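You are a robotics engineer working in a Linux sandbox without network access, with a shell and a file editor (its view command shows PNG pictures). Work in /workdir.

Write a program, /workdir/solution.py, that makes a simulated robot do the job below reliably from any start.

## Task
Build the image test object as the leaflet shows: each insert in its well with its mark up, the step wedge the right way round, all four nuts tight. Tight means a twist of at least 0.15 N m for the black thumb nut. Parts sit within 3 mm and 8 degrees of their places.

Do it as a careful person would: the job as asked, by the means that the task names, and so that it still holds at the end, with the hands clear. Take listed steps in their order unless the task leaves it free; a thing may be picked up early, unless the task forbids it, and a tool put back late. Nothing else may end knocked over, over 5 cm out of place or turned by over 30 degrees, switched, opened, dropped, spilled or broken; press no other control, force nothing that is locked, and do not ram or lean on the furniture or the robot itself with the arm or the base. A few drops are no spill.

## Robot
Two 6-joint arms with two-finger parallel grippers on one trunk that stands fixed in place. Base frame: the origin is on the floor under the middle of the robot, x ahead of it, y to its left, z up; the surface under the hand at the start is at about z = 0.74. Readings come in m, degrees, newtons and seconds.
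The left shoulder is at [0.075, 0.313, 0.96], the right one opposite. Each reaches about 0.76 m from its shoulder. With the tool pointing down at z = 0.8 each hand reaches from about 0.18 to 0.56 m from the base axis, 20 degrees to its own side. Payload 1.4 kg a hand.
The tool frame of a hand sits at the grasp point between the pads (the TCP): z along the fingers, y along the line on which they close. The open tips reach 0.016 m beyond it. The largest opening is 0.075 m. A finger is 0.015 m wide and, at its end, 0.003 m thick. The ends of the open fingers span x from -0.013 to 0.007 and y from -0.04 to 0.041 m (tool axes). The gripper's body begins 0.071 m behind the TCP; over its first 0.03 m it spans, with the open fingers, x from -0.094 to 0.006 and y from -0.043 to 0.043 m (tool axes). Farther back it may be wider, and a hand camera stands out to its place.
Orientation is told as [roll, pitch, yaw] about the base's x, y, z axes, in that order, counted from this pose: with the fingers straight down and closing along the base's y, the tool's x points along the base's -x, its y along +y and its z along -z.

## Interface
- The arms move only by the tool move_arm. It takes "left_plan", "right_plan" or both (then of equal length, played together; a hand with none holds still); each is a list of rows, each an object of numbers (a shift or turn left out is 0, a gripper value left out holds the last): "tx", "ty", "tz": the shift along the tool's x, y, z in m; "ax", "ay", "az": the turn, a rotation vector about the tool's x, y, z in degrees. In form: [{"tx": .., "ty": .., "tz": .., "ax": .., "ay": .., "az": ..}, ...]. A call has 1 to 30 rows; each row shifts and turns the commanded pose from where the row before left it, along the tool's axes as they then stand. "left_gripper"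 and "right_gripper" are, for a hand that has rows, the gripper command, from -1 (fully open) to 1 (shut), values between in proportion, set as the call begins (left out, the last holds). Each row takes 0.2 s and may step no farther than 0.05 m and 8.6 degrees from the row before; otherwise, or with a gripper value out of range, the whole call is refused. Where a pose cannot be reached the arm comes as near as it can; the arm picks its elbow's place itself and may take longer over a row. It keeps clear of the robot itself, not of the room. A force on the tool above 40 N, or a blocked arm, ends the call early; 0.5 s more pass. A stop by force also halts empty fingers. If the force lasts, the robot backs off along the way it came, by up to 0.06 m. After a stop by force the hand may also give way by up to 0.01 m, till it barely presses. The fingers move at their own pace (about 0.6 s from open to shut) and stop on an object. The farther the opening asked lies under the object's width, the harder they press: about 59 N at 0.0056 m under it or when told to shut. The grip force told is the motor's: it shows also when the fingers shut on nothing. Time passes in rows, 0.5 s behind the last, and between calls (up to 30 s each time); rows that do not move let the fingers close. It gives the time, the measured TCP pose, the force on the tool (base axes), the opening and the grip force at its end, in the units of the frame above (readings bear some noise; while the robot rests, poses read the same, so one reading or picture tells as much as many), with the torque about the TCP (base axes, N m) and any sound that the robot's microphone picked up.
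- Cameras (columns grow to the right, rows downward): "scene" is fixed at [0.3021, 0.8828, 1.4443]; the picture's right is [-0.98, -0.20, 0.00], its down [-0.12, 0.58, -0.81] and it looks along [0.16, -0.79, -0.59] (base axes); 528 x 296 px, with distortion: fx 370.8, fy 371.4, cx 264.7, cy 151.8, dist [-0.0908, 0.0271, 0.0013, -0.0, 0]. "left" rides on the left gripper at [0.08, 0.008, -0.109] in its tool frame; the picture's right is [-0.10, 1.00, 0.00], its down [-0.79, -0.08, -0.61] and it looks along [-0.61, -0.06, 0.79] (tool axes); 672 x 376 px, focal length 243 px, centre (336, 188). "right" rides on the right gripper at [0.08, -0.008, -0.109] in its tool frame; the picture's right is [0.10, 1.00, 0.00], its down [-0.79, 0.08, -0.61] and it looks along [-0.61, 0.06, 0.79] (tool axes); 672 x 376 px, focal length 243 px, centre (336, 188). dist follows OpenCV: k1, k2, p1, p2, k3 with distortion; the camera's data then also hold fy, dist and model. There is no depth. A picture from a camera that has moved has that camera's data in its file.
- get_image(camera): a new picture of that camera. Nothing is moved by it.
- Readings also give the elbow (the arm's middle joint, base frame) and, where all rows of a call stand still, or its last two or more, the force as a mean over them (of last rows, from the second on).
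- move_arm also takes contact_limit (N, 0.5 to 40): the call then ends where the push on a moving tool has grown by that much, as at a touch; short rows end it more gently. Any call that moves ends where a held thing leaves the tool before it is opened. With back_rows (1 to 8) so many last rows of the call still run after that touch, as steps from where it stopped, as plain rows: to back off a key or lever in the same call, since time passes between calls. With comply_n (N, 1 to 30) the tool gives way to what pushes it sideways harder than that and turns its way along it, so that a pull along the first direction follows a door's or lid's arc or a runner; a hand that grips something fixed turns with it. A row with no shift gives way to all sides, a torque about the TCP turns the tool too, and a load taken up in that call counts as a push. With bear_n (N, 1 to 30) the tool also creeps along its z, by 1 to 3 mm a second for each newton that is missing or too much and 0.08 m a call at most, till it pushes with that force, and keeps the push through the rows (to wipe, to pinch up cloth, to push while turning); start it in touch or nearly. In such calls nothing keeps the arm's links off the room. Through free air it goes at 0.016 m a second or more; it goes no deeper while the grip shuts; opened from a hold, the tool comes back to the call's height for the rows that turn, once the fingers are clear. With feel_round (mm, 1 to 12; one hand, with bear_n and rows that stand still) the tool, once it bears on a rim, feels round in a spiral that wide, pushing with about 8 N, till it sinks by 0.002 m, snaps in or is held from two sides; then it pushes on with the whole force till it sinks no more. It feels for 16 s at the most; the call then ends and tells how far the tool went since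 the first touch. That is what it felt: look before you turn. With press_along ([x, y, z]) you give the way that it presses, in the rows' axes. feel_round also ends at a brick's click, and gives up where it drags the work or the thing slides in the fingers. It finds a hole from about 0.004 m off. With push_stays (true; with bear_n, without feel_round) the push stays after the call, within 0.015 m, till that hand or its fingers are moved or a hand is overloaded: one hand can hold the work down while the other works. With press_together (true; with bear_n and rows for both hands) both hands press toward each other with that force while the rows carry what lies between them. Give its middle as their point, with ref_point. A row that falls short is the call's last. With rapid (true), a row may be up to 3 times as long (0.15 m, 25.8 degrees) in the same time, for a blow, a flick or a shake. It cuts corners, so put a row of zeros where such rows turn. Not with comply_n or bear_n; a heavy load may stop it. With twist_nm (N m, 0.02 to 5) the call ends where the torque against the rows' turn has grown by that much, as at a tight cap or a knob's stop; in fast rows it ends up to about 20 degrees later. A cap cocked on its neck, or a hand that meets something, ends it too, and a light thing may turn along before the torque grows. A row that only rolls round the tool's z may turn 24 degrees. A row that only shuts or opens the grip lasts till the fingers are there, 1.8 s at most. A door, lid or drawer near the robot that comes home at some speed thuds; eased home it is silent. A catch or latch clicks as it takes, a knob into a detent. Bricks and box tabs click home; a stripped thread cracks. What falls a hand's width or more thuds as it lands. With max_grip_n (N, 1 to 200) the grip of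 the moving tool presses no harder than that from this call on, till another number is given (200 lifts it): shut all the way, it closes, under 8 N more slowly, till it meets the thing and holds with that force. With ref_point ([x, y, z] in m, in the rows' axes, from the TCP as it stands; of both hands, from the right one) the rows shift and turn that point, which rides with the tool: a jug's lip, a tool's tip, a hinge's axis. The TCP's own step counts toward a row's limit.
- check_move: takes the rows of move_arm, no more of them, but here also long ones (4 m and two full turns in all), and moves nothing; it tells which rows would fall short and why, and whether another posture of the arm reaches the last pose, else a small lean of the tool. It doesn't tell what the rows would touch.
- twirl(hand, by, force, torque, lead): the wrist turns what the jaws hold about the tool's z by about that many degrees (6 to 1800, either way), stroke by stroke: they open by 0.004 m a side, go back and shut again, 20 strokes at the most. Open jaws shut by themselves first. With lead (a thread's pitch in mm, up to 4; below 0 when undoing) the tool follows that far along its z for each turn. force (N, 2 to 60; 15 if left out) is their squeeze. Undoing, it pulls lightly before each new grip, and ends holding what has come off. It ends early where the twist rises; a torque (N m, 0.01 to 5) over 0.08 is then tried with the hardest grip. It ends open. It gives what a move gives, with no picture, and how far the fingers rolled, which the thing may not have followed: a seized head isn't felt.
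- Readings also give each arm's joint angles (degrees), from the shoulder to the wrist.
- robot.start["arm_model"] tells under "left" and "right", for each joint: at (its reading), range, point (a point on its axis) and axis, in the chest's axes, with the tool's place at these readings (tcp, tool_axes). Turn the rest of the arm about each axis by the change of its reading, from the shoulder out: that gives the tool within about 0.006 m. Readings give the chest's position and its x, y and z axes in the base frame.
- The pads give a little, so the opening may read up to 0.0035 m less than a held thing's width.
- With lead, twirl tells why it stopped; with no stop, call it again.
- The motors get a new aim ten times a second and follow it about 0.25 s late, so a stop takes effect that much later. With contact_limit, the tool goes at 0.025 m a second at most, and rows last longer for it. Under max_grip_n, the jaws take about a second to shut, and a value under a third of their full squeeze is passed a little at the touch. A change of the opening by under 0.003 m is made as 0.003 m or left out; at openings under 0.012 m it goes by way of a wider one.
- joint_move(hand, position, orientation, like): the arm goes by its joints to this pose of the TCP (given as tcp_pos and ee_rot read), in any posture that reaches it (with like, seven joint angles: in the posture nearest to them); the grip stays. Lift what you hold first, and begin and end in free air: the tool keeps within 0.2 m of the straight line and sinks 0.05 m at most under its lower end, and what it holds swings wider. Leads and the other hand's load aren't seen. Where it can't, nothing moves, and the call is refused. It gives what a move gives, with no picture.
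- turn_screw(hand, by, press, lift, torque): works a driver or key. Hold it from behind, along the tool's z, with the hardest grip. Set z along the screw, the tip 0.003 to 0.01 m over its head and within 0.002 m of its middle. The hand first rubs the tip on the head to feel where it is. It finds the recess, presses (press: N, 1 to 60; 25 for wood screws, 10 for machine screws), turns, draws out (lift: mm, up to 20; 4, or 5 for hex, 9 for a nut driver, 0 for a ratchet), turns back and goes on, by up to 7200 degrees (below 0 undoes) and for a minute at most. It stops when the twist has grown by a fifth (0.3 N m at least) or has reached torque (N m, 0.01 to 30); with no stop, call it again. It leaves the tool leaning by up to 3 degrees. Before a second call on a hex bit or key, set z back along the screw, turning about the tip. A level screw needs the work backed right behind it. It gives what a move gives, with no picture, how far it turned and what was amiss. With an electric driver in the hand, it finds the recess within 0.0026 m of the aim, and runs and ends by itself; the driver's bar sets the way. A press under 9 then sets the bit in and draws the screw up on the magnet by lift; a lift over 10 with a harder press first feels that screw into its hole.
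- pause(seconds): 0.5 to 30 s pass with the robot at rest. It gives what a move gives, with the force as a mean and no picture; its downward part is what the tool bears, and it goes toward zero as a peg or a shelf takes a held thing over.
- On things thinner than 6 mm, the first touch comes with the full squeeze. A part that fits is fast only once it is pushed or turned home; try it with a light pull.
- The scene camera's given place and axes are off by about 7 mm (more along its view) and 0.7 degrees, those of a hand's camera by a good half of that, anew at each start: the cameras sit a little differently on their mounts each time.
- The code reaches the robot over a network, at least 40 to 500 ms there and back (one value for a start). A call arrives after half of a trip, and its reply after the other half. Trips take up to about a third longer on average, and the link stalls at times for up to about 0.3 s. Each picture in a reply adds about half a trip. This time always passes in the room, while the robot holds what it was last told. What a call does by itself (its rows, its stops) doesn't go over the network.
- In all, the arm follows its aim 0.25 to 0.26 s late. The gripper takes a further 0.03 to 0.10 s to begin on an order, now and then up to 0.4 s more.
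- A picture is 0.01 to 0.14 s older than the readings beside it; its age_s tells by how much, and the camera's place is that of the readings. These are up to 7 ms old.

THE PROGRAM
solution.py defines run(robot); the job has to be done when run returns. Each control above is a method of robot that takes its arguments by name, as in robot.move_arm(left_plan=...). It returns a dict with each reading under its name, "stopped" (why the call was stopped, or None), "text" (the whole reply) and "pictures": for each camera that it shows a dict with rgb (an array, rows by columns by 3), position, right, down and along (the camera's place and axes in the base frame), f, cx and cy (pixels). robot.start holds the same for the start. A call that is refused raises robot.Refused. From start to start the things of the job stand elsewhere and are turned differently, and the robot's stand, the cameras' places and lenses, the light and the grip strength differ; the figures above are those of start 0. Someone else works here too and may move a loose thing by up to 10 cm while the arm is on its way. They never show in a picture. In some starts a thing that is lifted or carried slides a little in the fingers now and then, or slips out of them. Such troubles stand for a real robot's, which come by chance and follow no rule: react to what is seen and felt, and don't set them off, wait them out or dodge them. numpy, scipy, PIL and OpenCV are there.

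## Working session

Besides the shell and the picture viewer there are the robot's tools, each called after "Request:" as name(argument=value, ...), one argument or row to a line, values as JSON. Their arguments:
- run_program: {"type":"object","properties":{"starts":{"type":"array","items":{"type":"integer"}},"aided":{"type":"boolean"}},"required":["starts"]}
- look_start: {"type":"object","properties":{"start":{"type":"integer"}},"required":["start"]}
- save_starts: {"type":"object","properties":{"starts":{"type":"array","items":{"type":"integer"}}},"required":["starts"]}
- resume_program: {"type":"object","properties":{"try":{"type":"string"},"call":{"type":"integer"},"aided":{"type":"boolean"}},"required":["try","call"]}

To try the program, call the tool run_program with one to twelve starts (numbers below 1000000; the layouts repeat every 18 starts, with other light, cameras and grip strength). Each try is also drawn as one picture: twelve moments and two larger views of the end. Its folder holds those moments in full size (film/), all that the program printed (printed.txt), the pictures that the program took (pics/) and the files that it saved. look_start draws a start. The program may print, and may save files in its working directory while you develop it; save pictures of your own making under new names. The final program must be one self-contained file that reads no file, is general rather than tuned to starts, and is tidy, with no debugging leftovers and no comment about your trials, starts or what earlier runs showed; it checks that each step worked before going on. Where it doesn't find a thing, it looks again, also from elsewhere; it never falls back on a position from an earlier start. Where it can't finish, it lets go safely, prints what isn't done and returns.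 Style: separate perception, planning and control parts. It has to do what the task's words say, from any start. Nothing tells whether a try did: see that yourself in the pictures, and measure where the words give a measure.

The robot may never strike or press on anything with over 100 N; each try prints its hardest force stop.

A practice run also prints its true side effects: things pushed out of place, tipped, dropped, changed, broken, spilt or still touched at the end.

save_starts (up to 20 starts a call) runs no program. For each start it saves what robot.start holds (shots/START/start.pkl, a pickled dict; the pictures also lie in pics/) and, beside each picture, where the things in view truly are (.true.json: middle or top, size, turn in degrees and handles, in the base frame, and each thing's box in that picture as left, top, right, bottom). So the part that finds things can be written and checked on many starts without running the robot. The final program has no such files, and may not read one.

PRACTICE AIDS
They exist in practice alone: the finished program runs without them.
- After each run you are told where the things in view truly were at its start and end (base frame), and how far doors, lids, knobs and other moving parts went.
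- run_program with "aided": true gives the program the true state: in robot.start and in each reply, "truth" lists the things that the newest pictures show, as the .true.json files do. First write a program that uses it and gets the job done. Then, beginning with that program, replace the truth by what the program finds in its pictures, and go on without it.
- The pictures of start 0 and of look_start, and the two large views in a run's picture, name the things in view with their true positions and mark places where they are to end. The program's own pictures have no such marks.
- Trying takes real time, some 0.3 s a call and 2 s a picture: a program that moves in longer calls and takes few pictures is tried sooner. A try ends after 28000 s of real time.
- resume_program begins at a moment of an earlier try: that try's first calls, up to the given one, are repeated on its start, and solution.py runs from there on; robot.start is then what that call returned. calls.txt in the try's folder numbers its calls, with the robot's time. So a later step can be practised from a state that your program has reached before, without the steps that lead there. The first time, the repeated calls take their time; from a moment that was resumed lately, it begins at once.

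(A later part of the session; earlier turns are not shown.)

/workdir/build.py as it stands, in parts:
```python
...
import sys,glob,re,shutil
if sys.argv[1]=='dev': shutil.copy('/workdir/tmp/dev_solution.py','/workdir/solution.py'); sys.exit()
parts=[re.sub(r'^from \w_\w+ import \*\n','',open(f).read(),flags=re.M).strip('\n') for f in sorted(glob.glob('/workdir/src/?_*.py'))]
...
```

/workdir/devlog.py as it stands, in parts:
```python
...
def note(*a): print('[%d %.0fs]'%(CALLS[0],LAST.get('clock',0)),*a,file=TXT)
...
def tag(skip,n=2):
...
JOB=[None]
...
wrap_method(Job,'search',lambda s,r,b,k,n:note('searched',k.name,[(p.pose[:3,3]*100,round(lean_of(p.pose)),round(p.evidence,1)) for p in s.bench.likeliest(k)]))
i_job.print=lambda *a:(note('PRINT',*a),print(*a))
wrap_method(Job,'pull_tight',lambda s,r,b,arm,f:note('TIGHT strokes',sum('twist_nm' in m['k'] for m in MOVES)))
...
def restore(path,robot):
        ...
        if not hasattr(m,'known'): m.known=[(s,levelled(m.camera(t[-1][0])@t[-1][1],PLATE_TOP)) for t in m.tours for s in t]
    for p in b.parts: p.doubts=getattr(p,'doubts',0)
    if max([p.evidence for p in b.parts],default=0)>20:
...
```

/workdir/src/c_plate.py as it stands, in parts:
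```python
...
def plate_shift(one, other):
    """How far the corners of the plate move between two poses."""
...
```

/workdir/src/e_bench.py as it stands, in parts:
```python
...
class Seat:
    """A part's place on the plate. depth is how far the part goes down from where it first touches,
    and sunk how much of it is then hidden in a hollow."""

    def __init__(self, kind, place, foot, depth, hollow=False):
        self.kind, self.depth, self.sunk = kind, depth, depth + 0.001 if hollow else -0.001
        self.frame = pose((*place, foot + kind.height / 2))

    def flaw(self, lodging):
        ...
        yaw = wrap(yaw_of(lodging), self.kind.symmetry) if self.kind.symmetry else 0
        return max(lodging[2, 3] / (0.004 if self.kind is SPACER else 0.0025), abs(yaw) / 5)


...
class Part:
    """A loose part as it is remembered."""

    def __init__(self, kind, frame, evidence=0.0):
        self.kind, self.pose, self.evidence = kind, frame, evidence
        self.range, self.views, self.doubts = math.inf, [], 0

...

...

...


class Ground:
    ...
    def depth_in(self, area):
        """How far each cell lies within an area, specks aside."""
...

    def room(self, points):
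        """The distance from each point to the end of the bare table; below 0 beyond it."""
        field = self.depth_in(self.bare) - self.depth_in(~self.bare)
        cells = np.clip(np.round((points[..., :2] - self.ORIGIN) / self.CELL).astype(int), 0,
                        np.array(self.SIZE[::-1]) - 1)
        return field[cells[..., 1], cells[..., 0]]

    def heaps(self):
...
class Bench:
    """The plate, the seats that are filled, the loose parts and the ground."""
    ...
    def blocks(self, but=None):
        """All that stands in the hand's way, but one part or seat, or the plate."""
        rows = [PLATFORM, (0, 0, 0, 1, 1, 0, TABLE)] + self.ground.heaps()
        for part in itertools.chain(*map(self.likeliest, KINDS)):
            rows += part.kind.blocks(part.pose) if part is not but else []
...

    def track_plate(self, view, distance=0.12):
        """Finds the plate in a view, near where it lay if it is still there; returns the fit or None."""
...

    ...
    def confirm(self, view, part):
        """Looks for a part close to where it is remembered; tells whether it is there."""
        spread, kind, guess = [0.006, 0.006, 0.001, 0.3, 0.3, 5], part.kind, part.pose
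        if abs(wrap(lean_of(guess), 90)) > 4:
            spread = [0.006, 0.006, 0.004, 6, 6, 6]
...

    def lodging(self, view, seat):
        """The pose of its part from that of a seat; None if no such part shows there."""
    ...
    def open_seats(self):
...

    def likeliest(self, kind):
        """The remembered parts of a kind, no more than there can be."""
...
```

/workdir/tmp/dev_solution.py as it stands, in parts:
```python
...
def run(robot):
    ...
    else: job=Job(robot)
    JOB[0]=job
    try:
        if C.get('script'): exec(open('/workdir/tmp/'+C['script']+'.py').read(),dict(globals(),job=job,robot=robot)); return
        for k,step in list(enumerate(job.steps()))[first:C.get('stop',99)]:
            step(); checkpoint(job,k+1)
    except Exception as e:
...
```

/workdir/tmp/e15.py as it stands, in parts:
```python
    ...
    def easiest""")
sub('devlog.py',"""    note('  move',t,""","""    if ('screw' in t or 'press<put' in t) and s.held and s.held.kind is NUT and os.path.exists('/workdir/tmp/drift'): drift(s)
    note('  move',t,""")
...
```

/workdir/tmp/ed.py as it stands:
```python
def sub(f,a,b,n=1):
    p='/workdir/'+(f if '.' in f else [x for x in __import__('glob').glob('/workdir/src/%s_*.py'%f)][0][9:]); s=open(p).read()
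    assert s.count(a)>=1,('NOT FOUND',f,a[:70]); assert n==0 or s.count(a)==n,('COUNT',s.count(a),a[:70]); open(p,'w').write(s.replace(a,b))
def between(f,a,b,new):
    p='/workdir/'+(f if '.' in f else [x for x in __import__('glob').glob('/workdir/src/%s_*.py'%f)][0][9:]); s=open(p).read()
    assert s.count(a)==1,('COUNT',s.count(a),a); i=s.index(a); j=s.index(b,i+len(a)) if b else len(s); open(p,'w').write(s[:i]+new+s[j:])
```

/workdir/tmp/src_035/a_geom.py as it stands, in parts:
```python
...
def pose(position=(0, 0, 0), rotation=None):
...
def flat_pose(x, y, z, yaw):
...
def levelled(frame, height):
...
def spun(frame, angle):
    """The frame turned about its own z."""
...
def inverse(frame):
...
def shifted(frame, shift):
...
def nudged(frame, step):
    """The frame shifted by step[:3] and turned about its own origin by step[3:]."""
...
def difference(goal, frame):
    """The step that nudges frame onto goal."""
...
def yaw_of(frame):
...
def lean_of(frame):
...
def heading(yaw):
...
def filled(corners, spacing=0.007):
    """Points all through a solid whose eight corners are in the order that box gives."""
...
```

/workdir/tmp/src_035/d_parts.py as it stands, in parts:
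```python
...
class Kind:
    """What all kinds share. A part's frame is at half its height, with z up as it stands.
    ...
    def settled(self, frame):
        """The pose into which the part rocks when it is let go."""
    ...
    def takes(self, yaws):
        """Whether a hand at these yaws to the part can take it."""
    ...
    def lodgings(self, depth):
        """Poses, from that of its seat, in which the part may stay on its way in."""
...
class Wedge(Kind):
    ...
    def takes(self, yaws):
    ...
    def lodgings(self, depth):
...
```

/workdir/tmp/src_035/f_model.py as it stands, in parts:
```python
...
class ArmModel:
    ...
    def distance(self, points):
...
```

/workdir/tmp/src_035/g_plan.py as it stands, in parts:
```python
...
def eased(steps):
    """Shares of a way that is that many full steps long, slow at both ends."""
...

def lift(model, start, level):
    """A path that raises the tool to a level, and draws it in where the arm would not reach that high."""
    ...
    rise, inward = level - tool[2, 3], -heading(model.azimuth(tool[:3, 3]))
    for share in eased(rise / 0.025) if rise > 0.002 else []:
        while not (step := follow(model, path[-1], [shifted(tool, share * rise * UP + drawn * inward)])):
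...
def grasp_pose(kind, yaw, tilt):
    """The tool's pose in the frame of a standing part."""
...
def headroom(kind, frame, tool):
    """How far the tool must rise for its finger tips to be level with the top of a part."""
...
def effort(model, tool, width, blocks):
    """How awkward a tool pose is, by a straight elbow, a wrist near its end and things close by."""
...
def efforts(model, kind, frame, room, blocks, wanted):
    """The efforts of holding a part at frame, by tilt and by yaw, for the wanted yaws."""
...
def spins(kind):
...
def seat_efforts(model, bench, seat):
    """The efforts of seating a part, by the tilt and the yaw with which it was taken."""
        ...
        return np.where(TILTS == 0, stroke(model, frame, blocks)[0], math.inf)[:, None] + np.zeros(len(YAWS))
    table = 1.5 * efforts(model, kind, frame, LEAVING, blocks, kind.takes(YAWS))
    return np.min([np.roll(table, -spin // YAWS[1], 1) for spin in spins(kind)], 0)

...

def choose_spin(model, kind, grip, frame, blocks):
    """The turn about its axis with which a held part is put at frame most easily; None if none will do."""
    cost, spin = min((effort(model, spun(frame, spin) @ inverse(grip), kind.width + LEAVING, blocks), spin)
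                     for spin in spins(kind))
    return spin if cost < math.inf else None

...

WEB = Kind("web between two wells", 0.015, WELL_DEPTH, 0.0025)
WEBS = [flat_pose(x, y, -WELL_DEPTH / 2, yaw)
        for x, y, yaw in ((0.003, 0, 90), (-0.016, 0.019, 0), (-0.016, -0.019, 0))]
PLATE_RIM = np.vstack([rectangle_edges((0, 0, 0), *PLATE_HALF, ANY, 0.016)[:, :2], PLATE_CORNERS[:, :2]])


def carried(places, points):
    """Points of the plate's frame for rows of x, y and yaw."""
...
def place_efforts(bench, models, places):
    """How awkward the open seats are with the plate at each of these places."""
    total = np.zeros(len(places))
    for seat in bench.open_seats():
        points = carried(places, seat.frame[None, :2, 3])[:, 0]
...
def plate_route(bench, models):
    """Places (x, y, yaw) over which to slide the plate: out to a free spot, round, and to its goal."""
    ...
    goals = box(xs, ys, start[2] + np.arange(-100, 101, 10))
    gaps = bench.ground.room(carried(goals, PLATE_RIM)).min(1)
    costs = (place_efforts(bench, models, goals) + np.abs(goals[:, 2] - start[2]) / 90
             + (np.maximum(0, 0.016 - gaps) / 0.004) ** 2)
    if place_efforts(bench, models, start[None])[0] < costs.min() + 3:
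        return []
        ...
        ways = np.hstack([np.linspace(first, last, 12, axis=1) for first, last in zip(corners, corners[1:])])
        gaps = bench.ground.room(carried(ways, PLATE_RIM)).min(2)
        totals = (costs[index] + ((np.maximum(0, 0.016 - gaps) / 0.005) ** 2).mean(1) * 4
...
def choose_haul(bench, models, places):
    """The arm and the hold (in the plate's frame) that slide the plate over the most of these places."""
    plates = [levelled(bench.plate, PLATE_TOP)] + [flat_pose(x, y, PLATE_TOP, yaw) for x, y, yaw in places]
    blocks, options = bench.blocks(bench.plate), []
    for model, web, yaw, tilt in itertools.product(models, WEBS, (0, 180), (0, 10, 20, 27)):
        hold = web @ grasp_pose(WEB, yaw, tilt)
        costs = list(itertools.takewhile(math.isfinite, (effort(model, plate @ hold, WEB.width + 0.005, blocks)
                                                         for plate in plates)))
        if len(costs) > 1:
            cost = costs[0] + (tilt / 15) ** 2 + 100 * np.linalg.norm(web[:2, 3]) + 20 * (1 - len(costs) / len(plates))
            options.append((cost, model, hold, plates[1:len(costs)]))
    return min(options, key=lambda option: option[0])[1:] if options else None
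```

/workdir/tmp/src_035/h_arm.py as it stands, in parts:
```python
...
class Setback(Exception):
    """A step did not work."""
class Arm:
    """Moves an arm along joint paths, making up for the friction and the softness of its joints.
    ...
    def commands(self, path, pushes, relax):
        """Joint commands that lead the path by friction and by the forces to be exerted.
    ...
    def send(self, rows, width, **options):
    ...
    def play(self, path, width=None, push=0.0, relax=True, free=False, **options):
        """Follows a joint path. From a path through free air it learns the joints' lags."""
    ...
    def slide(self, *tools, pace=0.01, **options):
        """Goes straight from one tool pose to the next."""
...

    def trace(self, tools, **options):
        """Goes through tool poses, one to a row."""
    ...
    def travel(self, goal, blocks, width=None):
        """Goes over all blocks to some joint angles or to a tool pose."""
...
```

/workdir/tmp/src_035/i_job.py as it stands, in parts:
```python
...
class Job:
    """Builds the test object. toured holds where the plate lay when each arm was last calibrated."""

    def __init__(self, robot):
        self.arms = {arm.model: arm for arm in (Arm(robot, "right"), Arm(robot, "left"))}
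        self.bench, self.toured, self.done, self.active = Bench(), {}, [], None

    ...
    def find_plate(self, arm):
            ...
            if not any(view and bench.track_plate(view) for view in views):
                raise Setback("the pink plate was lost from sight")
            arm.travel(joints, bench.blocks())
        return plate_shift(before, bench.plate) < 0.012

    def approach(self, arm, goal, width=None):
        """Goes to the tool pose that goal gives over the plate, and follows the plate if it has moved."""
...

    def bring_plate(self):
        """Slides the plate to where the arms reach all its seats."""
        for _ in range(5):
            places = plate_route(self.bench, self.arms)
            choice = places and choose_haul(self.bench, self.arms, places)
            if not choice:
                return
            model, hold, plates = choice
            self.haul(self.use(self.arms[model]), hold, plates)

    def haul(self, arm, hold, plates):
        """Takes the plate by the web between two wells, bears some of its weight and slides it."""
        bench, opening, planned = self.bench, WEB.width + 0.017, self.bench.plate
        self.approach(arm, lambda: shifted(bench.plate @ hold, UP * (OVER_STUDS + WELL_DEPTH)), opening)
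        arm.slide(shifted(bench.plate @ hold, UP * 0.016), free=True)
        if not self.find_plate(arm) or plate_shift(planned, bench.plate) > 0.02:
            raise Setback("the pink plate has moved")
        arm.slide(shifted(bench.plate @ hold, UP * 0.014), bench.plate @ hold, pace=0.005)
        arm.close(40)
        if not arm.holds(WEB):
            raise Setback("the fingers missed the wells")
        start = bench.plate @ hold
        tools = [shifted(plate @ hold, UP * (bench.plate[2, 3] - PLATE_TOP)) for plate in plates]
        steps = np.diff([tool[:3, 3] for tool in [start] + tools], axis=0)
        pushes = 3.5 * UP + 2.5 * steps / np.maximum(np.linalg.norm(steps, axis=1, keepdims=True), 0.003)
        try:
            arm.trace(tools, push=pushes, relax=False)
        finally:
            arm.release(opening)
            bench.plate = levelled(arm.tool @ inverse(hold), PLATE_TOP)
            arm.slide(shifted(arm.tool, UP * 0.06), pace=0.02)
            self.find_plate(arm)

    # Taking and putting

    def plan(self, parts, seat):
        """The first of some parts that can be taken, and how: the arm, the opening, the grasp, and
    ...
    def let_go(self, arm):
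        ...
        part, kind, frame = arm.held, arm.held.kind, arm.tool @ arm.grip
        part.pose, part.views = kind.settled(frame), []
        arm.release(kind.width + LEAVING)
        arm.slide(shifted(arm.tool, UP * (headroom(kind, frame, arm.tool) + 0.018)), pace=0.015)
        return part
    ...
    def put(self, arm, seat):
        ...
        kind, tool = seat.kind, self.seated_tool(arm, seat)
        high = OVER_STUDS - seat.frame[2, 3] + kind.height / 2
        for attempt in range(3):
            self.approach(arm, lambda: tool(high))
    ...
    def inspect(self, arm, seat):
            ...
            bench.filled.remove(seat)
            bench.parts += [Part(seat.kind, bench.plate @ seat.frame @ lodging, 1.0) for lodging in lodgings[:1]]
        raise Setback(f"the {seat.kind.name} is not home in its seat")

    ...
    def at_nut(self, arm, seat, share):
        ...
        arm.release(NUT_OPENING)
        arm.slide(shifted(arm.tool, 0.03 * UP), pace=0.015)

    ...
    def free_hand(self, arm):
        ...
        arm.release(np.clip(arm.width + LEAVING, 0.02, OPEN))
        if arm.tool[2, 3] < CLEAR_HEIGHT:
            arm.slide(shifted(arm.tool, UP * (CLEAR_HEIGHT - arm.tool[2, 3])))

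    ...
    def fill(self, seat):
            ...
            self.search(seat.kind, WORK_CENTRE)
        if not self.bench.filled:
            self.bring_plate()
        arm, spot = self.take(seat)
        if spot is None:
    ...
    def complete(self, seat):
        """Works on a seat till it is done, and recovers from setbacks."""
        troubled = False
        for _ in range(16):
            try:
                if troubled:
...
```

```bash
cd /workdir/tmp && cat > e19.py <<'E'
from ed import *
# rising
sub('g','''def lift(model, start, level):''','''def lift(model, start, level, pace=0.025):''')
sub('g','''    for share in eased(rise / 0.025) if rise > 0.002 else []:''','''    for share in eased(rise / pace) if rise > 0.002 else []:''')
sub('h','''    def trace(self, tools, **options):''','''    def rise(self, height):
        """Goes straight up, or by the shoulder alone where the arm cannot."""
        tool = self.tool
        swing = np.eye(6)[1] * math.degrees(height / self.model.distance(tool[:3, 3]))
        path = lift(self.model, self.joints, tool[2, 3] + height, 0.015)
        self.play(path[1:] if path else [self.joints - swing * share for share in eased(height / 0.015)])

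    def trace(self, tools, **options):''')
sub('i','''arm.slide(shifted(arm.tool, UP * 0.06), pace=0.02)''','''arm.rise(0.06)''')
sub('i','''arm.slide(shifted(arm.tool, UP * (headroom(kind, frame, arm.tool) + 0.018)), pace=0.015)''','''arm.rise(headroom(kind, frame, arm.tool) + 0.018)''')
sub('i','''        arm.slide(shifted(arm.tool, 0.03 * UP), pace=0.015)''','''        arm.rise(0.03)''')
sub('i','''        if arm.tool[2, 3] < CLEAR_HEIGHT:
            arm.slide(shifted(arm.tool, UP * (CLEAR_HEIGHT - arm.tool[2, 3])))''','''        if arm.tool[2, 3] < CLEAR_HEIGHT - 0.005:
            arm.rise(CLEAR_HEIGHT - arm.tool[2, 3])''')
sub('g','''    table = 1.5 * efforts(model, kind, frame, LEAVING, blocks, kind.takes(YAWS))
''','''    table = 1.5 * np.maximum(*(efforts(model, kind, shifted(frame, rise * UP), LEAVING, blocks, kind.takes(YAWS))
                               for rise in (0, seat.depth)))
''')
sub('g','''def choose_spin(model, kind, grip, frame, blocks):
    """The turn about its axis with which a held part is put at frame most easily; None if none will do."""
    cost, spin = min((effort(model, spun(frame, spin) @ inverse(grip), kind.width + LEAVING, blocks), spin)
                     for spin in spins(kind))
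''','''def choose_spin(model, kind, grip, frame, blocks):
    """The turn about its axis with which a held part is put at frame most easily; None if none will do."""
    cost, spin = min((effort(model, spun(frame, spin) @ inverse(grip), kind.width + LEAVING, blocks), spin)
                     for spin in spins(kind))
''')
# approach height
sub('i','''        high = OVER_STUDS - seat.frame[2, 3] + kind.height / 2
''','''        high = max(OVER_STUDS - seat.frame[2, 3] + kind.height / 2, seat.depth + 0.009)
''')
sub('i','''                raise Setback("the pink plate was lost from sight")
            arm.travel(joints, bench.blocks())
        return plate_shift(before, bench.plate) < 0.012''','''                raise Setback("the pink plate was lost from sight")
        still = plate_shift(before, bench.plate) < 0.012
        if still and arm.joints is not joints:
            arm.travel(joints, bench.blocks())
        return still''')
# re-seating
sub('e','''    """A part's place on the plate. depth is how far the part goes down from where it first touches,
    and sunk how much of it is then hidden in a hollow."""''','''    """A part's place on the plate. depth is how far the part goes down from where it first touches,
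    sunk how much of it is then hidden in a hollow, and play how far its mark may be turned."""''')
sub('e','''        self.frame = pose((*place, foot + kind.height / 2))
''','''        self.frame, self.play = pose((*place, foot + kind.height / 2)), 5.5
''')
sub('e','''abs(yaw) / 5)''','''abs(yaw) / self.play)''')
sub('e','''    """A loose part as it is remembered."""

    def __init__(self, kind, frame, evidence=0.0):
        self.kind, self.pose, self.evidence = kind, frame, evidence
''','''    """A loose part as it is remembered. It has a seat only while it sits badly in one."""

    def __init__(self, kind, frame, evidence=0.0, seat=None):
        self.kind, self.pose, self.evidence, self.seat = kind, frame, evidence, seat
''')
sub('e','''        spread, kind, guess = [0.006, 0.006, 0.001, 0.3, 0.3, 5], part.kind, part.pose
''','''        if part.seat and self.track_plate(view) and (lodging := self.lodging(view, part.seat)) is not None:
            part.pose = self.plate @ part.seat.frame @ lodging
            return True
        spread, kind, guess = [0.006, 0.006, 0.001, 0.3, 0.3, 5], part.kind, part.pose
''')
sub('i','''        part.pose, part.views = kind.settled(frame), []
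''','''        part.pose, part.views, part.seat = kind.settled(frame), [], None
''')
sub('i','''            bench.parts += [Part(seat.kind, bench.plate @ seat.frame @ lodging, 1.0) for lodging in lodgings[:1]]
''','''            bench.parts += [Part(seat.kind, bench.plate @ seat.frame @ lodging, 1.0, seat) for lodging in lodgings[:1]]
            seat.play *= 1.5
''')
# hauling by other handles
between('g','''WEB = Kind(''','''PLATE_RIM =''','''WEB = Kind("web between two wells", 0.015, WELL_DEPTH, 0.0025)
LEDGE = Kind("ledge beside the slot", PLATE_HALF[0] - SLOT[0] - SLOT_HALF[0], WELL_DEPTH, 0.0025)
''')
sub('g','''def carried(places, points):''','''def handles(bench):
    """What the plate can be slid by, as far as it is built: a kind, and frames in the plate's own."""
    for seat in reversed(bench.filled):
        if seat.kind in (COVER, WEDGE):
            return seat.kind, [seat.frame] + [spun(seat.frame, yaw) for yaw in (45, 90, 135) if seat.kind is COVER]
    if bench.filled:
        return LEDGE, [pose((PLATE_HALF[0] - LEDGE.width / 2, 0, -WELL_DEPTH / 2))]
    return WEB, [flat_pose(x, y, -WELL_DEPTH / 2, yaw)
                 for x, y, yaw in ((0.003, 0, 0), (-0.016, 0.019, 90), (-0.016, -0.019, 90))]


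def carried(places, points):''')
sub('g','''    blocks, options = bench.blocks(bench.plate), []
    for model, web, yaw, tilt in itertools.product(models, WEBS, (0, 180), (0, 10, 20, 27)):
        hold = web @ grasp_pose(WEB, yaw, tilt)
        costs = list(itertools.takewhile(math.isfinite, (effort(model, plate @ hold, WEB.width + 0.005, blocks)
                                                         for plate in plates)))
        if len(costs) > 1:
            cost = costs[0] + (tilt / 15) ** 2 + 100 * np.linalg.norm(web[:2, 3]) + 20 * (1 - len(costs) / len(plates))
            options.append((cost, model, hold, plates[1:len(costs)]))''','''    blocks, (kind, frames), options = bench.blocks(bench.plate), handles(bench), []
    for model, frame, yaw, tilt in itertools.product(models, frames, (90, 270), (0, 10, 20, 27)):
        hold = frame @ grasp_pose(kind, yaw, tilt)
        costs = list(itertools.takewhile(math.isfinite, (effort(model, plate @ hold, kind.width + 0.005, blocks)
                                                         for plate in plates)))
        if len(costs) > 1:
            cost = costs[0] + (tilt / 15) ** 2 + 100 * math.hypot(*frame[:2, 3]) + 20 * (1 - len(costs) / len(plates))
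            options.append((cost, model, kind, hold, plates[1:len(costs)]))''')
sub('g','''    """The arm and the hold (in the plate's frame) that slide the plate over the most of these places."""''','''    """The arm, the handle and the hold (in the plate's frame) that slide the plate over the most of these places."""''')
sub('g','''    gaps = bench.ground.room(carried(goals, PLATE_RIM)).min(1)''','''    gaps = bench.room(carried(goals, PLATE_RIM)).min(1)''')
sub('g','''        gaps = bench.ground.room(carried(ways, PLATE_RIM)).min(2)''','''        gaps = bench.room(carried(ways, PLATE_RIM)).min(2)''')
sub('g','''< costs.min() + 3:''','''< costs.min() + (10 if bench.filled else 3):''')
sub('e','''    def room(self, points):
        """The distance from each point to the end of the bare table; below 0 beyond it."""
        field = self.depth_in(self.bare) - self.depth_in(~self.bare)
''','''    def room(self, points, taken=False):
        """The distance from each point to the end of the bare table, less the cells taken; below 0 beyond it."""
        free = self.bare > taken
        field = self.depth_in(free) - self.depth_in(~free)
''')
sub('e','''    def track_plate(self''','''    def room(self, points):
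        """The distance from each point to the end of the bare table or to a loose part."""
        grid = self.ground.grid[..., :2]
        return self.ground.room(points, sum(np.linalg.norm(grid - part.pose[:2, 3], axis=2) < part.kind.span
                                            for part in self.loose_parts() if part.kind is not COVER))

    def track_plate(self''')
sub('e','''        for part in itertools.chain(*map(self.likeliest, KINDS)):''','''        for part in self.loose_parts():''')
sub('e','''    def likeliest(self, kind):''','''    def loose_parts(self):
        return [part for kind in KINDS for part in self.likeliest(kind)]

    def likeliest(self, kind):''')
between('i','''    def bring_plate(self):''','''    # Taking and putting''','''    def bring_plate(self):
        """Slides the plate to where the arms reach all its open seats, unless it still lies there."""
        if self.berth is not None and plate_shift(self.berth, self.bench.plate) < 0.025:
            return
        for _ in range(5):
            places = plate_route(self.bench, self.arms)
            choice = places and choose_haul(self.bench, self.arms, places)
            if not choice:
                break
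            self.haul(self.use(self.arms[choice[0]]), *choice[1:])
        self.berth = self.bench.plate

    def haul(self, arm, handle, hold, plates):
        """Takes the plate by a handle and slides it. By a web, the hand also bears some of its weight."""
        bench, opening, planned = self.bench, handle.width + 0.017, self.bench.plate
        self.approach(arm, lambda: shifted(bench.plate @ hold, UP * (OVER_STUDS + WELL_DEPTH)), opening)
        arm.slide(shifted(bench.plate @ hold, UP * (handle.height - handle.grip + 0.008)), free=True)
        if not self.find_plate(arm) or plate_shift(planned, bench.plate) > 0.02:
            raise Setback("the pink plate has moved")
        start = bench.plate @ hold
        arm.slide(shifted(start, UP * (handle.height - handle.grip + 0.006)), start, pace=0.005)
        arm.close(40)
        if not arm.holds(handle):
            raise Setback(f"the fingers missed the {handle.name}")
        tools = [shifted(plate @ hold, UP * (bench.plate[2, 3] - PLATE_TOP)) for plate in plates]
        steps = np.diff([tool[:3, 3] for tool in [start] + tools], axis=0)
        pushes = 2.5 * steps / np.maximum(np.linalg.norm(steps, axis=1, keepdims=True), 0.003)
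        try:
            arm.trace(tools, push=pushes + 3.5 * UP * (handle is WEB), relax=False)
        finally:
            arm.release(opening)
            bench.plate = levelled(arm.tool @ inverse(hold), PLATE_TOP)
            arm.rise(0.06)
            self.find_plate(arm)

''')
sub('i','''    """Builds the test object. toured holds where the plate lay when each arm was last calibrated."""''','''    """Builds the test object.

    toured holds where the plate lay when each arm was last calibrated, and berth where it was last brought.
    """''')
sub('i','''        self.bench, self.toured, self.done, self.active = Bench(), {}, [], None''','''        self.bench, self.toured, self.berth, self.done, self.active = Bench(), {}, None, [], None''')
sub('i','''        if not self.bench.filled:
            self.bring_plate()
''','')
sub('i','''                troubled = False
                if seat not in''','''                troubled = False
                self.bring_plate()
                if seat not in''')
sub('devlog.py','''    for p in b.parts: p.doubts=getattr(p,'doubts',0)''','''    job.berth=getattr(job,'berth',b.plate if n else None)
    for p in b.parts: p.doubts=getattr(p,'doubts',0); p.seat=None''')
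E
python3 e19.py; cd ..; cat > tmp/q6.py <<'E'
import devlog; from devlog import *
rng=np.random.default_rng(1)
for run,ck in (('036_start7',4),('036_start8',12),('036_start11',16),('036_start12',18),('036_start12',1)):
  job=restore('/workdir/runs/%s/ck%02d.pkl'%(run,ck),None); b=job.bench; p0=b.plate
  for d in ((0,0,0),(.1,0,15),(-.08,0,10),(.03,.09,17),(.05,-.07,-20))[:5 if ck>1 else 1]:
    b.plate=nudged(p0,np.array([*d[:2],0,0,0,d[2]])); t=time.time()
    eff=[min(seat_efforts(m,b,s).min() for m in job.arms) for s in b.open_seats()[-10:]]
    pl=plate_route(b,job.arms); c=pl and choose_haul(b,job.arms,pl)
    print(run[4:],ck,d,np.array(eff),pl and (pl[-1]*(100,100,1),len(pl)),c and ('RL'[c[0].side>0],c[1].name[:5],round(180-lean_of(c[2])),len(c[3])),'%.0fs'%(time.time()-t))
E
./r q6; rm -f dev.txt
```

```text
Traceback (most recent call last):
  File "<string>", line 1, in <module>
    import sys; sys.path.insert(0,'/workdir'); sys.argv=sys.argv[1:]; exec(open('tmp/'+sys.argv[0]+'.py').read())
                                                                      ~~~~^^^^^^^^^^^^^^^^^^^^^^^^^^^^^^^^^^^^^^^
  File "<string>", line 1, in <module>
    import sys; sys.path.insert(0,'/workdir'); sys.argv=sys.argv[1:]; exec(open('tmp/'+sys.argv[0]+'.py').read())
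    ^^^^^^^^^^^^^
  File "/workdir/devlog.py", line 3, in <module>
    from i_job import *
ModuleNotFoundError: No module named 'i_job'
```

```bash
cd /workdir && sed -i "s#sys.path.insert(0,'/workdir')#sys.path[:0]=['/workdir','/workdir/src']#" r && ./r q6 | sed 's/array//; s/  */ /g'; rm -f dev.txt
```

```text
start7 4 (0, 0, 0) [0. 0. 0. 0. 0. 1.8 0.2 0.2 0.2 0. ] [] [] 2s
start7 4 (0.1, 0, 15) [0. 0.8 0. 0. 0.2 0.2 inf 0.2 0.2 0.2] (([ 34. , 0. , -77.1]), 40) ('R', 'ledge', 0, 40) 4s
start7 4 (-0.08, 0, 10) [inf 0. 0. 4.2 0. inf 0.2 1.1 3.6 0. ] (([ 33. , 0. , -82.1]), 12) ('L', 'ledge', 10, 10) 4s
start7 4 (0.03, 0.09, 17) [0. 0.2 0. 0. 0. 1. 5.5 0.2 0.2 0. ] (([ 34. , 0. , -75.1]), 38) ('R', 'ledge', 0, 38) 4s
start7 4 (0.05, -0.07, -20) [0. 0. 0.2 0. 0. 0.2 0.2 6.2 0.2 0. ] (([ 33. , -2. , -92.1]), 12) ('R', 'ledge', 0, 12) 4s
start8 12 (0, 0, 0) [0. 0. 0. 0. 1.4 0.2 0.2 1.4 0. ] [] [] 1s
start8 12 (0.1, 0, 15) [0.2 0. 0. 0. 0.2 5.5 0.2 0.2 0. ] (([ 34. , 0. , -77.7]), 35) ('R', 'step ', 0, 35) 3s
start8 12 (-0.08, 0, 10) [0. 0. inf 0. inf 0.2 0.3 6.5 0. ] (([ 33. , 0. , -82.7]), 9) ('L', 'step ', 20, 1) 3s
start8 12 (0.03, 0.09, 17) [0.1 0. 0. 0. 0.6 0.6 0.2 0.2 0. ] (([ 34. , 0. , -75.7]), 16) ('R', 'step ', 0, 16) 3s
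start8 12 (0.05, -0.07, -20) [0. 0.2 0. 0. 0.2 0.2 5.2 0.2 0. ] (([ 33. , 0. , -82.7]), 20) ('R', 'step ', 0, 20) 3s
start11 16 (0, 0, 0) [1.8 0.2 0.2 0.7 1.1] [] [] 0s
start11 16 (0.1, 0, 15) [0.2 inf 0.2 0.2 1.3] (([ 32. , -7. , -87.7]), 27) ('R', 'cover', 0, 27) 3s
start11 16 (-0.08, 0, 10) [inf 0.2 1.4 4.5 1.1] (([ 32. , -8. , -82.7]), 16) ('R', 'cover', 0, 16) 2s
start11 16 (0.03, 0.09, 17) [1. 0.4 0.2 0.2 1.1] (([ 31. , -7. , -85.7]), 23) ('L', 'cover', 0, 23) 3s
start11 16 (0.05, -0.07, -20) [0.2 0.2 5.8 0.2 1.1] (([ 33. , -13. , -92.7]), 43) ('R', 'cover', 0, 43) 3s
start12 18 (0, 0, 0) [1.4 0.2 1.1] [] [] 0s
start12 18 (0.1, 0, 15) [0.2 0.2 1.2] [] [] 0s
start12 18 (-0.08, 0, 10) [6.4 1. 1.1] (([ 28. , -5. , 120.3]), 12) ('R', 'cover', 0, 12) 2s
start12 18 (0.03, 0.09, 17) [0.2 0.2 1.1] [] [] 0s
start12 18 (0.05, -0.07, -20) [0.2 5.6 1.1] (([ 28. , -4. , 120.3]), 44) ('R', 'cover', 0, 44) 3s
start12 1 (0, 0, 0) [0.2 0.2 0. 1.7 0.2 4.9 5.5 0.2 inf 0.2] (([33. , -1. , 93.6]), 31) ('L', 'web b', 10, 31) 4s
```

```bash
cd /workdir/tmp && cat > e20.py <<'E'
from ed import *
sub('g','''    """How awkward the open seats are with the plate at each of these places."""
    total = np.zeros(len(places))
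    for seat in bench.open_seats():''','''    """How awkward the seats still to be worked on are with the plate at each of these places."""
    total = np.zeros(len(places))
    for seat in bench.filled[-1:] + bench.open_seats():''')
sub('g','''(90, 270), (0, 10, 20, 27)):''','''(90, 270), (-15, 0, 10, 20, 27)):''')
E
python3 e20.py; cat >> ../devlog.py <<'E'

# ---- chaos: practice drops and plate moves
CH={'drops':set(),'move':None,'step':0,'rng':None}
def chaos_plan(robot,C):
    rng=CH['rng']=np.random.default_rng(int(robot.start['pictures']['scene']['f']*1e4)+C.get('seed',0))
    CH['drops']={int(rng.choice(g)) for g in C['drops']}
    CH['move']=int(rng.choice(C['moves'])) if C.get('moves') else None
    note('CHAOS plan',CH['drops'],CH['move'])
_play=Arm.play
def chaos_play(s,path,*a,**k):
    if s.held and CH['step'] in CH['drops'] and len(path)>7 and tag(1,1)=='travel':
        CH['drops'].discard(CH['step']); cut=int(CH['rng'].integers(2,len(path)-2)); name=s.held.kind.name
        rows=s.rows(s.commands(path[:cut+2],0.,False)[0],1); s.send(rows[:cut],None); held,s.held=s.held,None
        s.send(rows[cut:],s.width+0.006); note('CHAOS drop',name,s.tool[:3,3]*100); s.close(); s.held=held
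        raise Setback('chaos drop')
    return _play(s,path,*a,**k)
Arm.play=chaos_play
def chaos_step(job,k):
    CH['step']=k; b=job.bench; rng=CH['rng']
    if k!=CH['move']: return
    p0=b.plate; start=np.r_[p0[:2,3],yaw_of(p0)]
    for _ in range(60):
        goal=start+np.r_[(rng.uniform(.05,.1)*heading(rng.uniform(0,360)))[:2],rng.uniform(-20,20)]
        pl=[start+(goal-start)*s for s in eased(9)]
        if goal[0]<.255 or b.room(carried(np.array(pl),PLATE_RIM)).min()<.008: continue
        c=choose_haul(b,job.arms,pl)
        if c and len(c[3])>=len(pl)-3: break
    else: return
    arm=job.use(job.arms[c[0]]); job.haul(arm,*c[1:]); note('CHAOS moved',difference(b.plate,p0)*MM,c[1].name); b.plate=p0
E
python3 - <<'E'
from ed import *
sub('tmp/dev_solution.py',"    JOB[0]=job\n","    JOB[0]=job\n    if 'drops' in C: chaos_plan(robot,C)\n")
sub('tmp/dev_solution.py',"            step(); checkpoint","            chaos_step(job,k); step(); checkpoint")
sub('devlog.py',"i_job.print=lambda *a:(note('PRINT',*a),print(*a))","i_job.print=lambda *a:note('PRINT',*a)")
E
echo '{"drops":[[1,2,3,4,5,6,7,8,9],[11,12,13,14],[16,17],[18,19],[20]],"moves":[3,6,9,11,13,15,16,18]}' > cfg.json
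```

```text
(no output)
```

Request:
run_program(
  starts=[9,13,14,15,16,17],
  aided=true,
)

```text
start 9: the program ran to its end; ended at 1275 s after 616 calls; force stops 0; side effects: none; picture: runs/037_start9/film.png
truly, at the start (base frame, m): pink insert plate middle [0.467, -0.003, 0.766], turned -78.0 degrees; blue fibre insert middle [0.545, 0.24, 0.758], turned -90.0 degrees; yellow speck insert middle [0.649, 0.306, 0.758], turned -90.0 degrees; green mass insert middle [0.597, 0.174, 0.758], turned -90.0 degrees; green mass insert middle [0.649, 0.24, 0.758], turned -90.0 degrees; blue fibre insert middle [0.597, 0.306, 0.758], turned -90.0 degrees; yellow speck insert middle [0.545, 0.174, 0.758], turned -90.0 degrees; yellow speck insert middle [0.597, 0.24, 0.758], turned -90.0 degrees; green mass insert middle [0.545, 0.306, 0.758], turned -90.0 degrees; blue fibre insert middle [0.649, 0.174, 0.758], turned -90.0 degrees; step wedge middle [0.441, 0.204, 0.758], turned 0.0 degrees; clear cover plate middle [0.551, -0.211, 0.753], turned -2.0 degrees; red contrast plug middle [0.444, -0.315, 0.755], turned -92.0 degrees; white spacer middle [0.493, 0.306, 0.753], turned -90.0 degrees; white spacer middle [0.493, 0.24, 0.753], turned -90.0 degrees; white spacer middle [0.493, 0.174, 0.753], turned -90.0 degrees
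truly, at the end (base frame, m): pink insert plate middle [0.347, -0.008, 0.766], turned -79.0 degrees; blue fibre insert middle [0.373, 0.052, 0.764], turned -79.0 degrees; yellow speck insert middle [0.299, 0.037, 0.764], turned -148.0 degrees; green mass insert middle [0.388, -0.022, 0.764], turned -152.0 degrees; green mass insert middle [0.307, 0.0, 0.764], turned -170.0 degrees; blue fibre insert middle [0.314, -0.037, 0.764], turned -78.0 degrees; yellow speck insert middle [0.381, 0.016, 0.764], turned -151.0 degrees; yellow speck insert middle [0.351, -0.029, 0.764], turned -150.0 degrees; green mass insert middle [0.337, 0.046, 0.764], turned 118.0 degrees; blue fibre insert middle [0.344, 0.008, 0.764], turned -77.0 degrees; step wedge middle [0.359, -0.066, 0.764], turned -79.0 degrees; clear cover plate middle [0.347, -0.008, 0.788], turned 101.0 degrees; red contrast plug middle [0.346, -0.009, 0.796], turned -9.0 degrees; white spacer middle [0.312, -0.103, 0.77], turned -97.0 degrees; white spacer middle [0.417, -0.081, 0.77], turned -132.0 degrees; white spacer middle [0.277, 0.067, 0.77], turned -109.0 degrees

start 13: the program ran to its end; ended at 1375 s after 624 calls; force stops 0; side effects: none; picture: runs/037_start13/film.png
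truly, at the start (base frame, m): pink insert plate middle [0.485, 0.04, 0.766], turned -101.0 degrees; blue fibre insert middle [0.542, 0.288, 0.758], turned -92.0 degrees; yellow speck insert middle [0.648, 0.351, 0.758], turned -92.0 degrees; green mass insert middle [0.592, 0.221, 0.758], turned -92.0 degrees; green mass insert middle [0.646, 0.285, 0.758], turned -92.0 degrees; blue fibre insert middle [0.596, 0.353, 0.758], turned -92.0 degrees; yellow speck insert middle [0.54, 0.222, 0.758], turned -92.0 degrees; yellow speck insert middle [0.594, 0.287, 0.758], turned -92.0 degrees; green mass insert middle [0.544, 0.354, 0.758], turned -92.0 degrees; blue fibre insert middle [0.644, 0.219, 0.758], turned -92.0 degrees; step wedge middle [0.437, 0.255, 0.758], turned -2.0 degrees; clear cover plate middle [0.545, -0.176, 0.753], turned 0.0 degrees; red contrast plug middle [0.357, -0.199, 0.751], turned -97.0 degrees; white spacer middle [0.492, 0.356, 0.753], turned -92.0 degrees; white spacer middle [0.49, 0.29, 0.753], turned -92.0 degrees; white spacer middle [0.488, 0.224, 0.753], turned -92.0 degrees
truly, at the end (base frame, m): pink insert plate middle [0.317, -0.024, 0.766], turned -90.0 degrees; blue fibre insert middle [0.356, 0.03, 0.764], turned -90.0 degrees; yellow speck insert middle [0.28, 0.03, 0.764], turned -162.0 degrees; green mass insert middle [0.355, -0.047, 0.764], turned -17.0 degrees; green mass insert middle [0.279, -0.008, 0.764], turned -161.0 degrees; blue fibre insert middle [0.28, -0.047, 0.764], turned -93.0 degrees; yellow speck insert middle [0.355, -0.008, 0.764], turned 124.0 degrees; yellow speck insert middle [0.318, -0.046, 0.764], turned -20.0 degrees; green mass insert middle [0.317, 0.029, 0.764], turned -129.0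 degrees; blue fibre insert middle [0.317, -0.009, 0.764], turned -91.0 degrees; step wedge middle [0.318, -0.083, 0.764], turned -90.0 degrees; clear cover plate middle [0.317, -0.025, 0.788], turned 90.0 degrees; red contrast plug middle [0.316, -0.025, 0.795], turned -114.0 degrees; white spacer middle [0.372, 0.062, 0.77], turned -128.0 degrees; white spacer middle [0.371, -0.111, 0.77], turned -140.0 degrees; white spacer middle [0.264, 0.062, 0.77], turned -124.0 degrees

start 14: the program ran to its end; ended at 1332 s after 621 calls; force stops 0; side effects: none; picture: runs/037_start14/film.png
truly, at the start (base frame, m): pink insert plate middle [0.454, -0.053, 0.766], turned 90.0 degrees; blue fibre insert middle [0.545, 0.19, 0.758], turned -90.0 degrees; yellow speck insert middle [0.649, 0.256, 0.758], turned -90.0 degrees; green mass insert middle [0.597, 0.124, 0.758], turned -90.0 degrees; green mass insert middle [0.649, 0.19, 0.758], turned -90.0 degrees; blue fibre insert middle [0.597, 0.256, 0.758], turned -90.0 degrees; yellow speck insert middle [0.545, 0.124, 0.758], turned -90.0 degrees; yellow speck insert middle [0.597, 0.19, 0.758], turned -90.0 degrees; green mass insert middle [0.545, 0.256, 0.758], turned -90.0 degrees; blue fibre insert middle [0.649, 0.124, 0.758], turned -90.0 degrees; step wedge middle [0.441, 0.154, 0.758], turned 0.0 degrees; clear cover plate middle [0.545, -0.276, 0.753], turned 0.0 degrees; red contrast plug middle [0.392, -0.306, 0.751], turned -173.0 degrees; white spacer middle [0.493, 0.256, 0.753], turned -90.0 degrees; white spacer middle [0.493, 0.19, 0.753], turned -90.0 degrees; white spacer middle [0.493, 0.124, 0.753], turned -90.0 degrees
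truly, at the end (base frame, m): pink insert plate middle [0.318, 0.008, 0.766], turned 101.0 degrees; blue fibre insert middle [0.291, -0.052, 0.764], turned -80.0 degrees; yellow speck insert middle [0.365, -0.037, 0.764], turned -113.0 degrees; green mass insert middle [0.276, 0.022, 0.764], turned -146.0 degrees; green mass insert middle [0.358, 0.0, 0.764], turned -153.0 degrees; blue fibre insert middle [0.35, 0.038, 0.764], turned -79.0 degrees; yellow speck insert middle [0.283, -0.015, 0.764], turned -44.0 degrees; yellow speck insert middle [0.313, 0.03, 0.764], turned -114.0 degrees; green mass insert middle [0.328, -0.044, 0.764], turned -79.0 degrees; blue fibre insert middle [0.321, -0.007, 0.764], turned -77.0 degrees; step wedge middle [0.306, 0.066, 0.764], turned 101.0 degrees; clear cover plate middle [0.317, 0.009, 0.788], turned -79.0 degrees; red contrast plug middle [0.318, 0.008, 0.796], turned -126.0 degrees; white spacer middle [0.354, 0.103, 0.77], turned -133.0 degrees; white spacer middle [0.247, 0.082, 0.77], turned -115.0 degrees; white spacer middle [0.387, -0.066, 0.77], turned -118.0 degrees

start 15: the program ran to its end; ended at 1465 s after 695 calls; force stops 0; side effects: none; picture: runs/037_start15/film.png
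truly, at the start (base frame, m): pink insert plate middle [0.494, -0.076, 0.766], turned -93.0 degrees; blue fibre insert middle [0.545, 0.19, 0.758], turned -90.0 degrees; yellow speck insert middle [0.649, 0.256, 0.758], turned -90.0 degrees; green mass insert middle [0.597, 0.124, 0.758], turned -90.0 degrees; green mass insert middle [0.649, 0.19, 0.758], turned -90.0 degrees; blue fibre insert middle [0.597, 0.256, 0.758], turned -90.0 degrees; yellow speck insert middle [0.545, 0.124, 0.758], turned -90.0 degrees; yellow speck insert middle [0.597, 0.19, 0.758], turned -90.0 degrees; green mass insert middle [0.545, 0.256, 0.758], turned -90.0 degrees; blue fibre insert middle [0.649, 0.124, 0.758], turned -90.0 degrees; step wedge middle [0.441, 0.154, 0.758], turned 0.0 degrees; clear cover plate middle [0.545, -0.281, 0.753], turned -3.0 degrees; red contrast plug middle [0.307, -0.36, 0.751], turned -179.0 degrees; white spacer middle [0.493, 0.256, 0.753], turned -90.0 degrees; white spacer middle [0.493, 0.19, 0.753], turned -90.0 degrees; white spacer middle [0.493, 0.124, 0.753], turned -90.0 degrees
truly, at the end (base frame, m): pink insert plate middle [0.308, 0.029, 0.766], turned -69.0 degrees; blue fibre insert middle [0.324, 0.093, 0.764], turned -71.0 degrees; yellow speck insert middle [0.253, 0.066, 0.764], turned -137.0 degrees; green mass insert middle [0.351, 0.022, 0.764], turned -148.0 degrees; green mass insert middle [0.266, 0.03, 0.764], turned -125.0 degrees; blue fibre insert middle [0.28, -0.005, 0.764], turned 118.0 degrees; yellow speck insert middle [0.337, 0.058, 0.764], turned -130.0 degrees; yellow speck insert middle [0.316, 0.008, 0.764], turned -144.0 degrees; green mass insert middle [0.288, 0.08, 0.764], turned 149.0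 degrees; blue fibre insert middle [0.302, 0.044, 0.764], turned -64.0 degrees; step wedge middle [0.329, -0.027, 0.764], turned -69.0 degrees; clear cover plate middle [0.308, 0.028, 0.788], turned -69.0 degrees; red contrast plug middle [0.308, 0.027, 0.796], turned -138.0 degrees; white spacer middle [0.289, -0.071, 0.77], turned -141.0 degrees; white spacer middle [0.227, 0.09, 0.77], turned -119.0 degrees; white spacer middle [0.328, 0.129, 0.77], turned -107.0 degrees

start 16: the program ran to its end; ended at 613 s after 313 calls; force stops 0; side effects: none; picture: runs/037_start16/film.png
truly, at the start (base frame, m): pink insert plate middle [0.508, 0.04, 0.766], turned -106.0 degrees; blue fibre insert middle [0.549, 0.284, 0.758], turned -89.0 degrees; yellow speck insert middle [0.652, 0.351, 0.758], turned -89.0 degrees; green mass insert middle [0.602, 0.218, 0.758], turned -89.0 degrees; green mass insert middle [0.653, 0.285, 0.758], turned -89.0 degrees; blue fibre insert middle [0.6, 0.35, 0.758], turned -89.0 degrees; yellow speck insert middle [0.55, 0.218, 0.758], turned -89.0 degrees; yellow speck insert middle [0.601, 0.284, 0.758], turned -89.0 degrees; green mass insert middle [0.548, 0.35, 0.758], turned -89.0 degrees; blue fibre insert middle [0.654, 0.219, 0.758], turned -89.0 degrees; step wedge middle [0.445, 0.246, 0.758], turned 1.0 degrees; clear cover plate middle [0.545, -0.176, 0.753], turned 0.0 degrees; red contrast plug middle [0.33, -0.315, 0.751], turned 53.0 degrees; white spacer middle [0.496, 0.349, 0.753], turned -89.0 degrees; white spacer middle [0.497, 0.283, 0.753], turned -89.0 degrees; white spacer middle [0.498, 0.217, 0.753], turned -89.0 degrees
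truly, at the end (base frame, m): pink insert plate middle [0.358, -0.006, 0.766], turned -76.0 degrees; blue fibre insert middle [0.381, 0.056, 0.764], turned -76.0 degrees; yellow speck insert middle [0.308, 0.037, 0.764], turned -147.0 degrees; green mass insert middle [0.399, -0.018, 0.764], turned -130.0 degrees; green mass insert middle [0.317, 0.0, 0.764], turned -165.0 degrees; blue fibre insert middle [0.326, -0.036, 0.764], turned 103.0 degrees; yellow speck insert middle [0.39, 0.019, 0.764], turned -147.0 degrees; yellow speck insert middle [0.363, -0.027, 0.764], turned -149.0 degrees; green mass insert middle [0.345, 0.047, 0.764], turned -93.0 degrees; blue fibre insert middle [0.354, 0.01, 0.764], turned -78.0 degrees; step wedge middle [0.372, -0.063, 0.764], turned -77.0 degrees; clear cover plate middle [0.545, -0.176, 0.753], turned 0.0 degrees; red contrast plug middle [0.33, -0.315, 0.751], turned 53.0 degrees; white spacer middle [0.496, 0.349, 0.753], turned -89.0 degrees; white spacer middle [0.38, 0.198, 0.749], turned -39.0 degrees; white spacer middle [0.285, 0.065, 0.77], turned 87.0 degrees
FAILED Setback('the spacer could not be put in')

start 17: the program ran to its end; ended at 1279 s after 569 calls; force stops 0; side effects: none; picture: runs/037_start17/film.png
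truly, at the start (base frame, m): pink insert plate middle [0.491, 0.016, 0.766], turned 161.0 degrees; blue fibre insert middle [0.545, 0.24, 0.758], turned -90.0 degrees; yellow speck insert middle [0.649, 0.306, 0.758], turned -90.0 degrees; green mass insert middle [0.597, 0.174, 0.758], turned -90.0 degrees; green mass insert middle [0.649, 0.24, 0.758], turned -90.0 degrees; blue fibre insert middle [0.597, 0.306, 0.758], turned -90.0 degrees; yellow speck insert middle [0.545, 0.174, 0.758], turned -90.0 degrees; yellow speck insert middle [0.597, 0.24, 0.758], turned -90.0 degrees; green mass insert middle [0.545, 0.306, 0.758], turned -90.0 degrees; blue fibre insert middle [0.649, 0.174, 0.758], turned -90.0 degrees; step wedge middle [0.441, 0.204, 0.758], turned 0.0 degrees; clear cover plate middle [0.537, -0.2, 0.753], turned 0.0 degrees; red contrast plug middle [0.357, -0.276, 0.751], turned 29.0 degrees; white spacer middle [0.493, 0.306, 0.753], turned -90.0 degrees; white spacer middle [0.493, 0.24, 0.753], turned -90.0 degrees; white spacer middle [0.493, 0.174, 0.753], turned -90.0 degrees
truly, at the end (base frame, m): pink insert plate middle [0.362, -0.006, 0.766], turned 102.0 degrees; blue fibre insert middle [0.336, -0.067, 0.764], turned 102.0 degrees; yellow speck insert middle [0.411, -0.051, 0.764], turned -114.0 degrees; green mass insert middle [0.32, 0.007, 0.764], turned -143.0 degrees; green mass insert middle [0.403, -0.014, 0.764], turned -168.0 degrees; blue fibre insert middle [0.395, 0.023, 0.764], turned -75.0 degrees; yellow speck insert middle [0.328, -0.03, 0.764], turned 172.0 degrees; yellow speck insert middle [0.357, 0.015, 0.764], turned 176.0 degrees; green mass insert middle [0.372, -0.059, 0.764], turned -152.0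 degrees; blue fibre insert middle [0.365, -0.022, 0.764], turned -79.0 degrees; step wedge middle [0.349, 0.051, 0.764], turned 102.0 degrees; clear cover plate middle [0.361, -0.007, 0.788], turned 102.0 degrees; red contrast plug middle [0.362, -0.007, 0.795], turned 60.0 degrees; white spacer middle [0.396, 0.089, 0.77], turned -114.0 degrees; white spacer middle [0.291, 0.067, 0.77], turned -150.0 degrees; white spacer middle [0.433, -0.079, 0.77], turned -113.0 degrees
```

```bash
cd /workdir; ./lg 037 "CHAOS [dm]|PRINT|Error|Setback|STOP.*[^w]$|DONE" 100 | grep -v "torque grew\|chaos drop" | sed 's/PRINT Trying again: the//; s/ [0-9]*s\]/]/' | uniq -f1 -c | sed 's/^ *1 //' | head -90
```

```text
== /workdir/runs/037_start13/dev.txt
[231]  spacer is not where it was.
[624] DONE 20
== /workdir/runs/037_start14/dev.txt
[214]  step wedge is not where it was.
[446]  right arm does not reach there.
[453]  fingers missed the nut.
[621] DONE 20
== /workdir/runs/037_start15/dev.txt
[307]  cover is not home in its seat.
[463]  right arm does not reach there.
[507]  nut did not go in.
[695] DONE 20
== /workdir/runs/037_start16/dev.txt
[115]  yellow is not where it was.
     13 [282]  left arm does not reach there.
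 raise Setback(f"the {seat.kind.name} could not be put in")
h_arm.Setback: the spacer could not be put in
[313] DONE 11
== /workdir/runs/037_start17/dev.txt
[569] DONE 20
== /workdir/runs/037_start9/dev.txt
[436]  nut is not where it was.
[616] DONE 20
```

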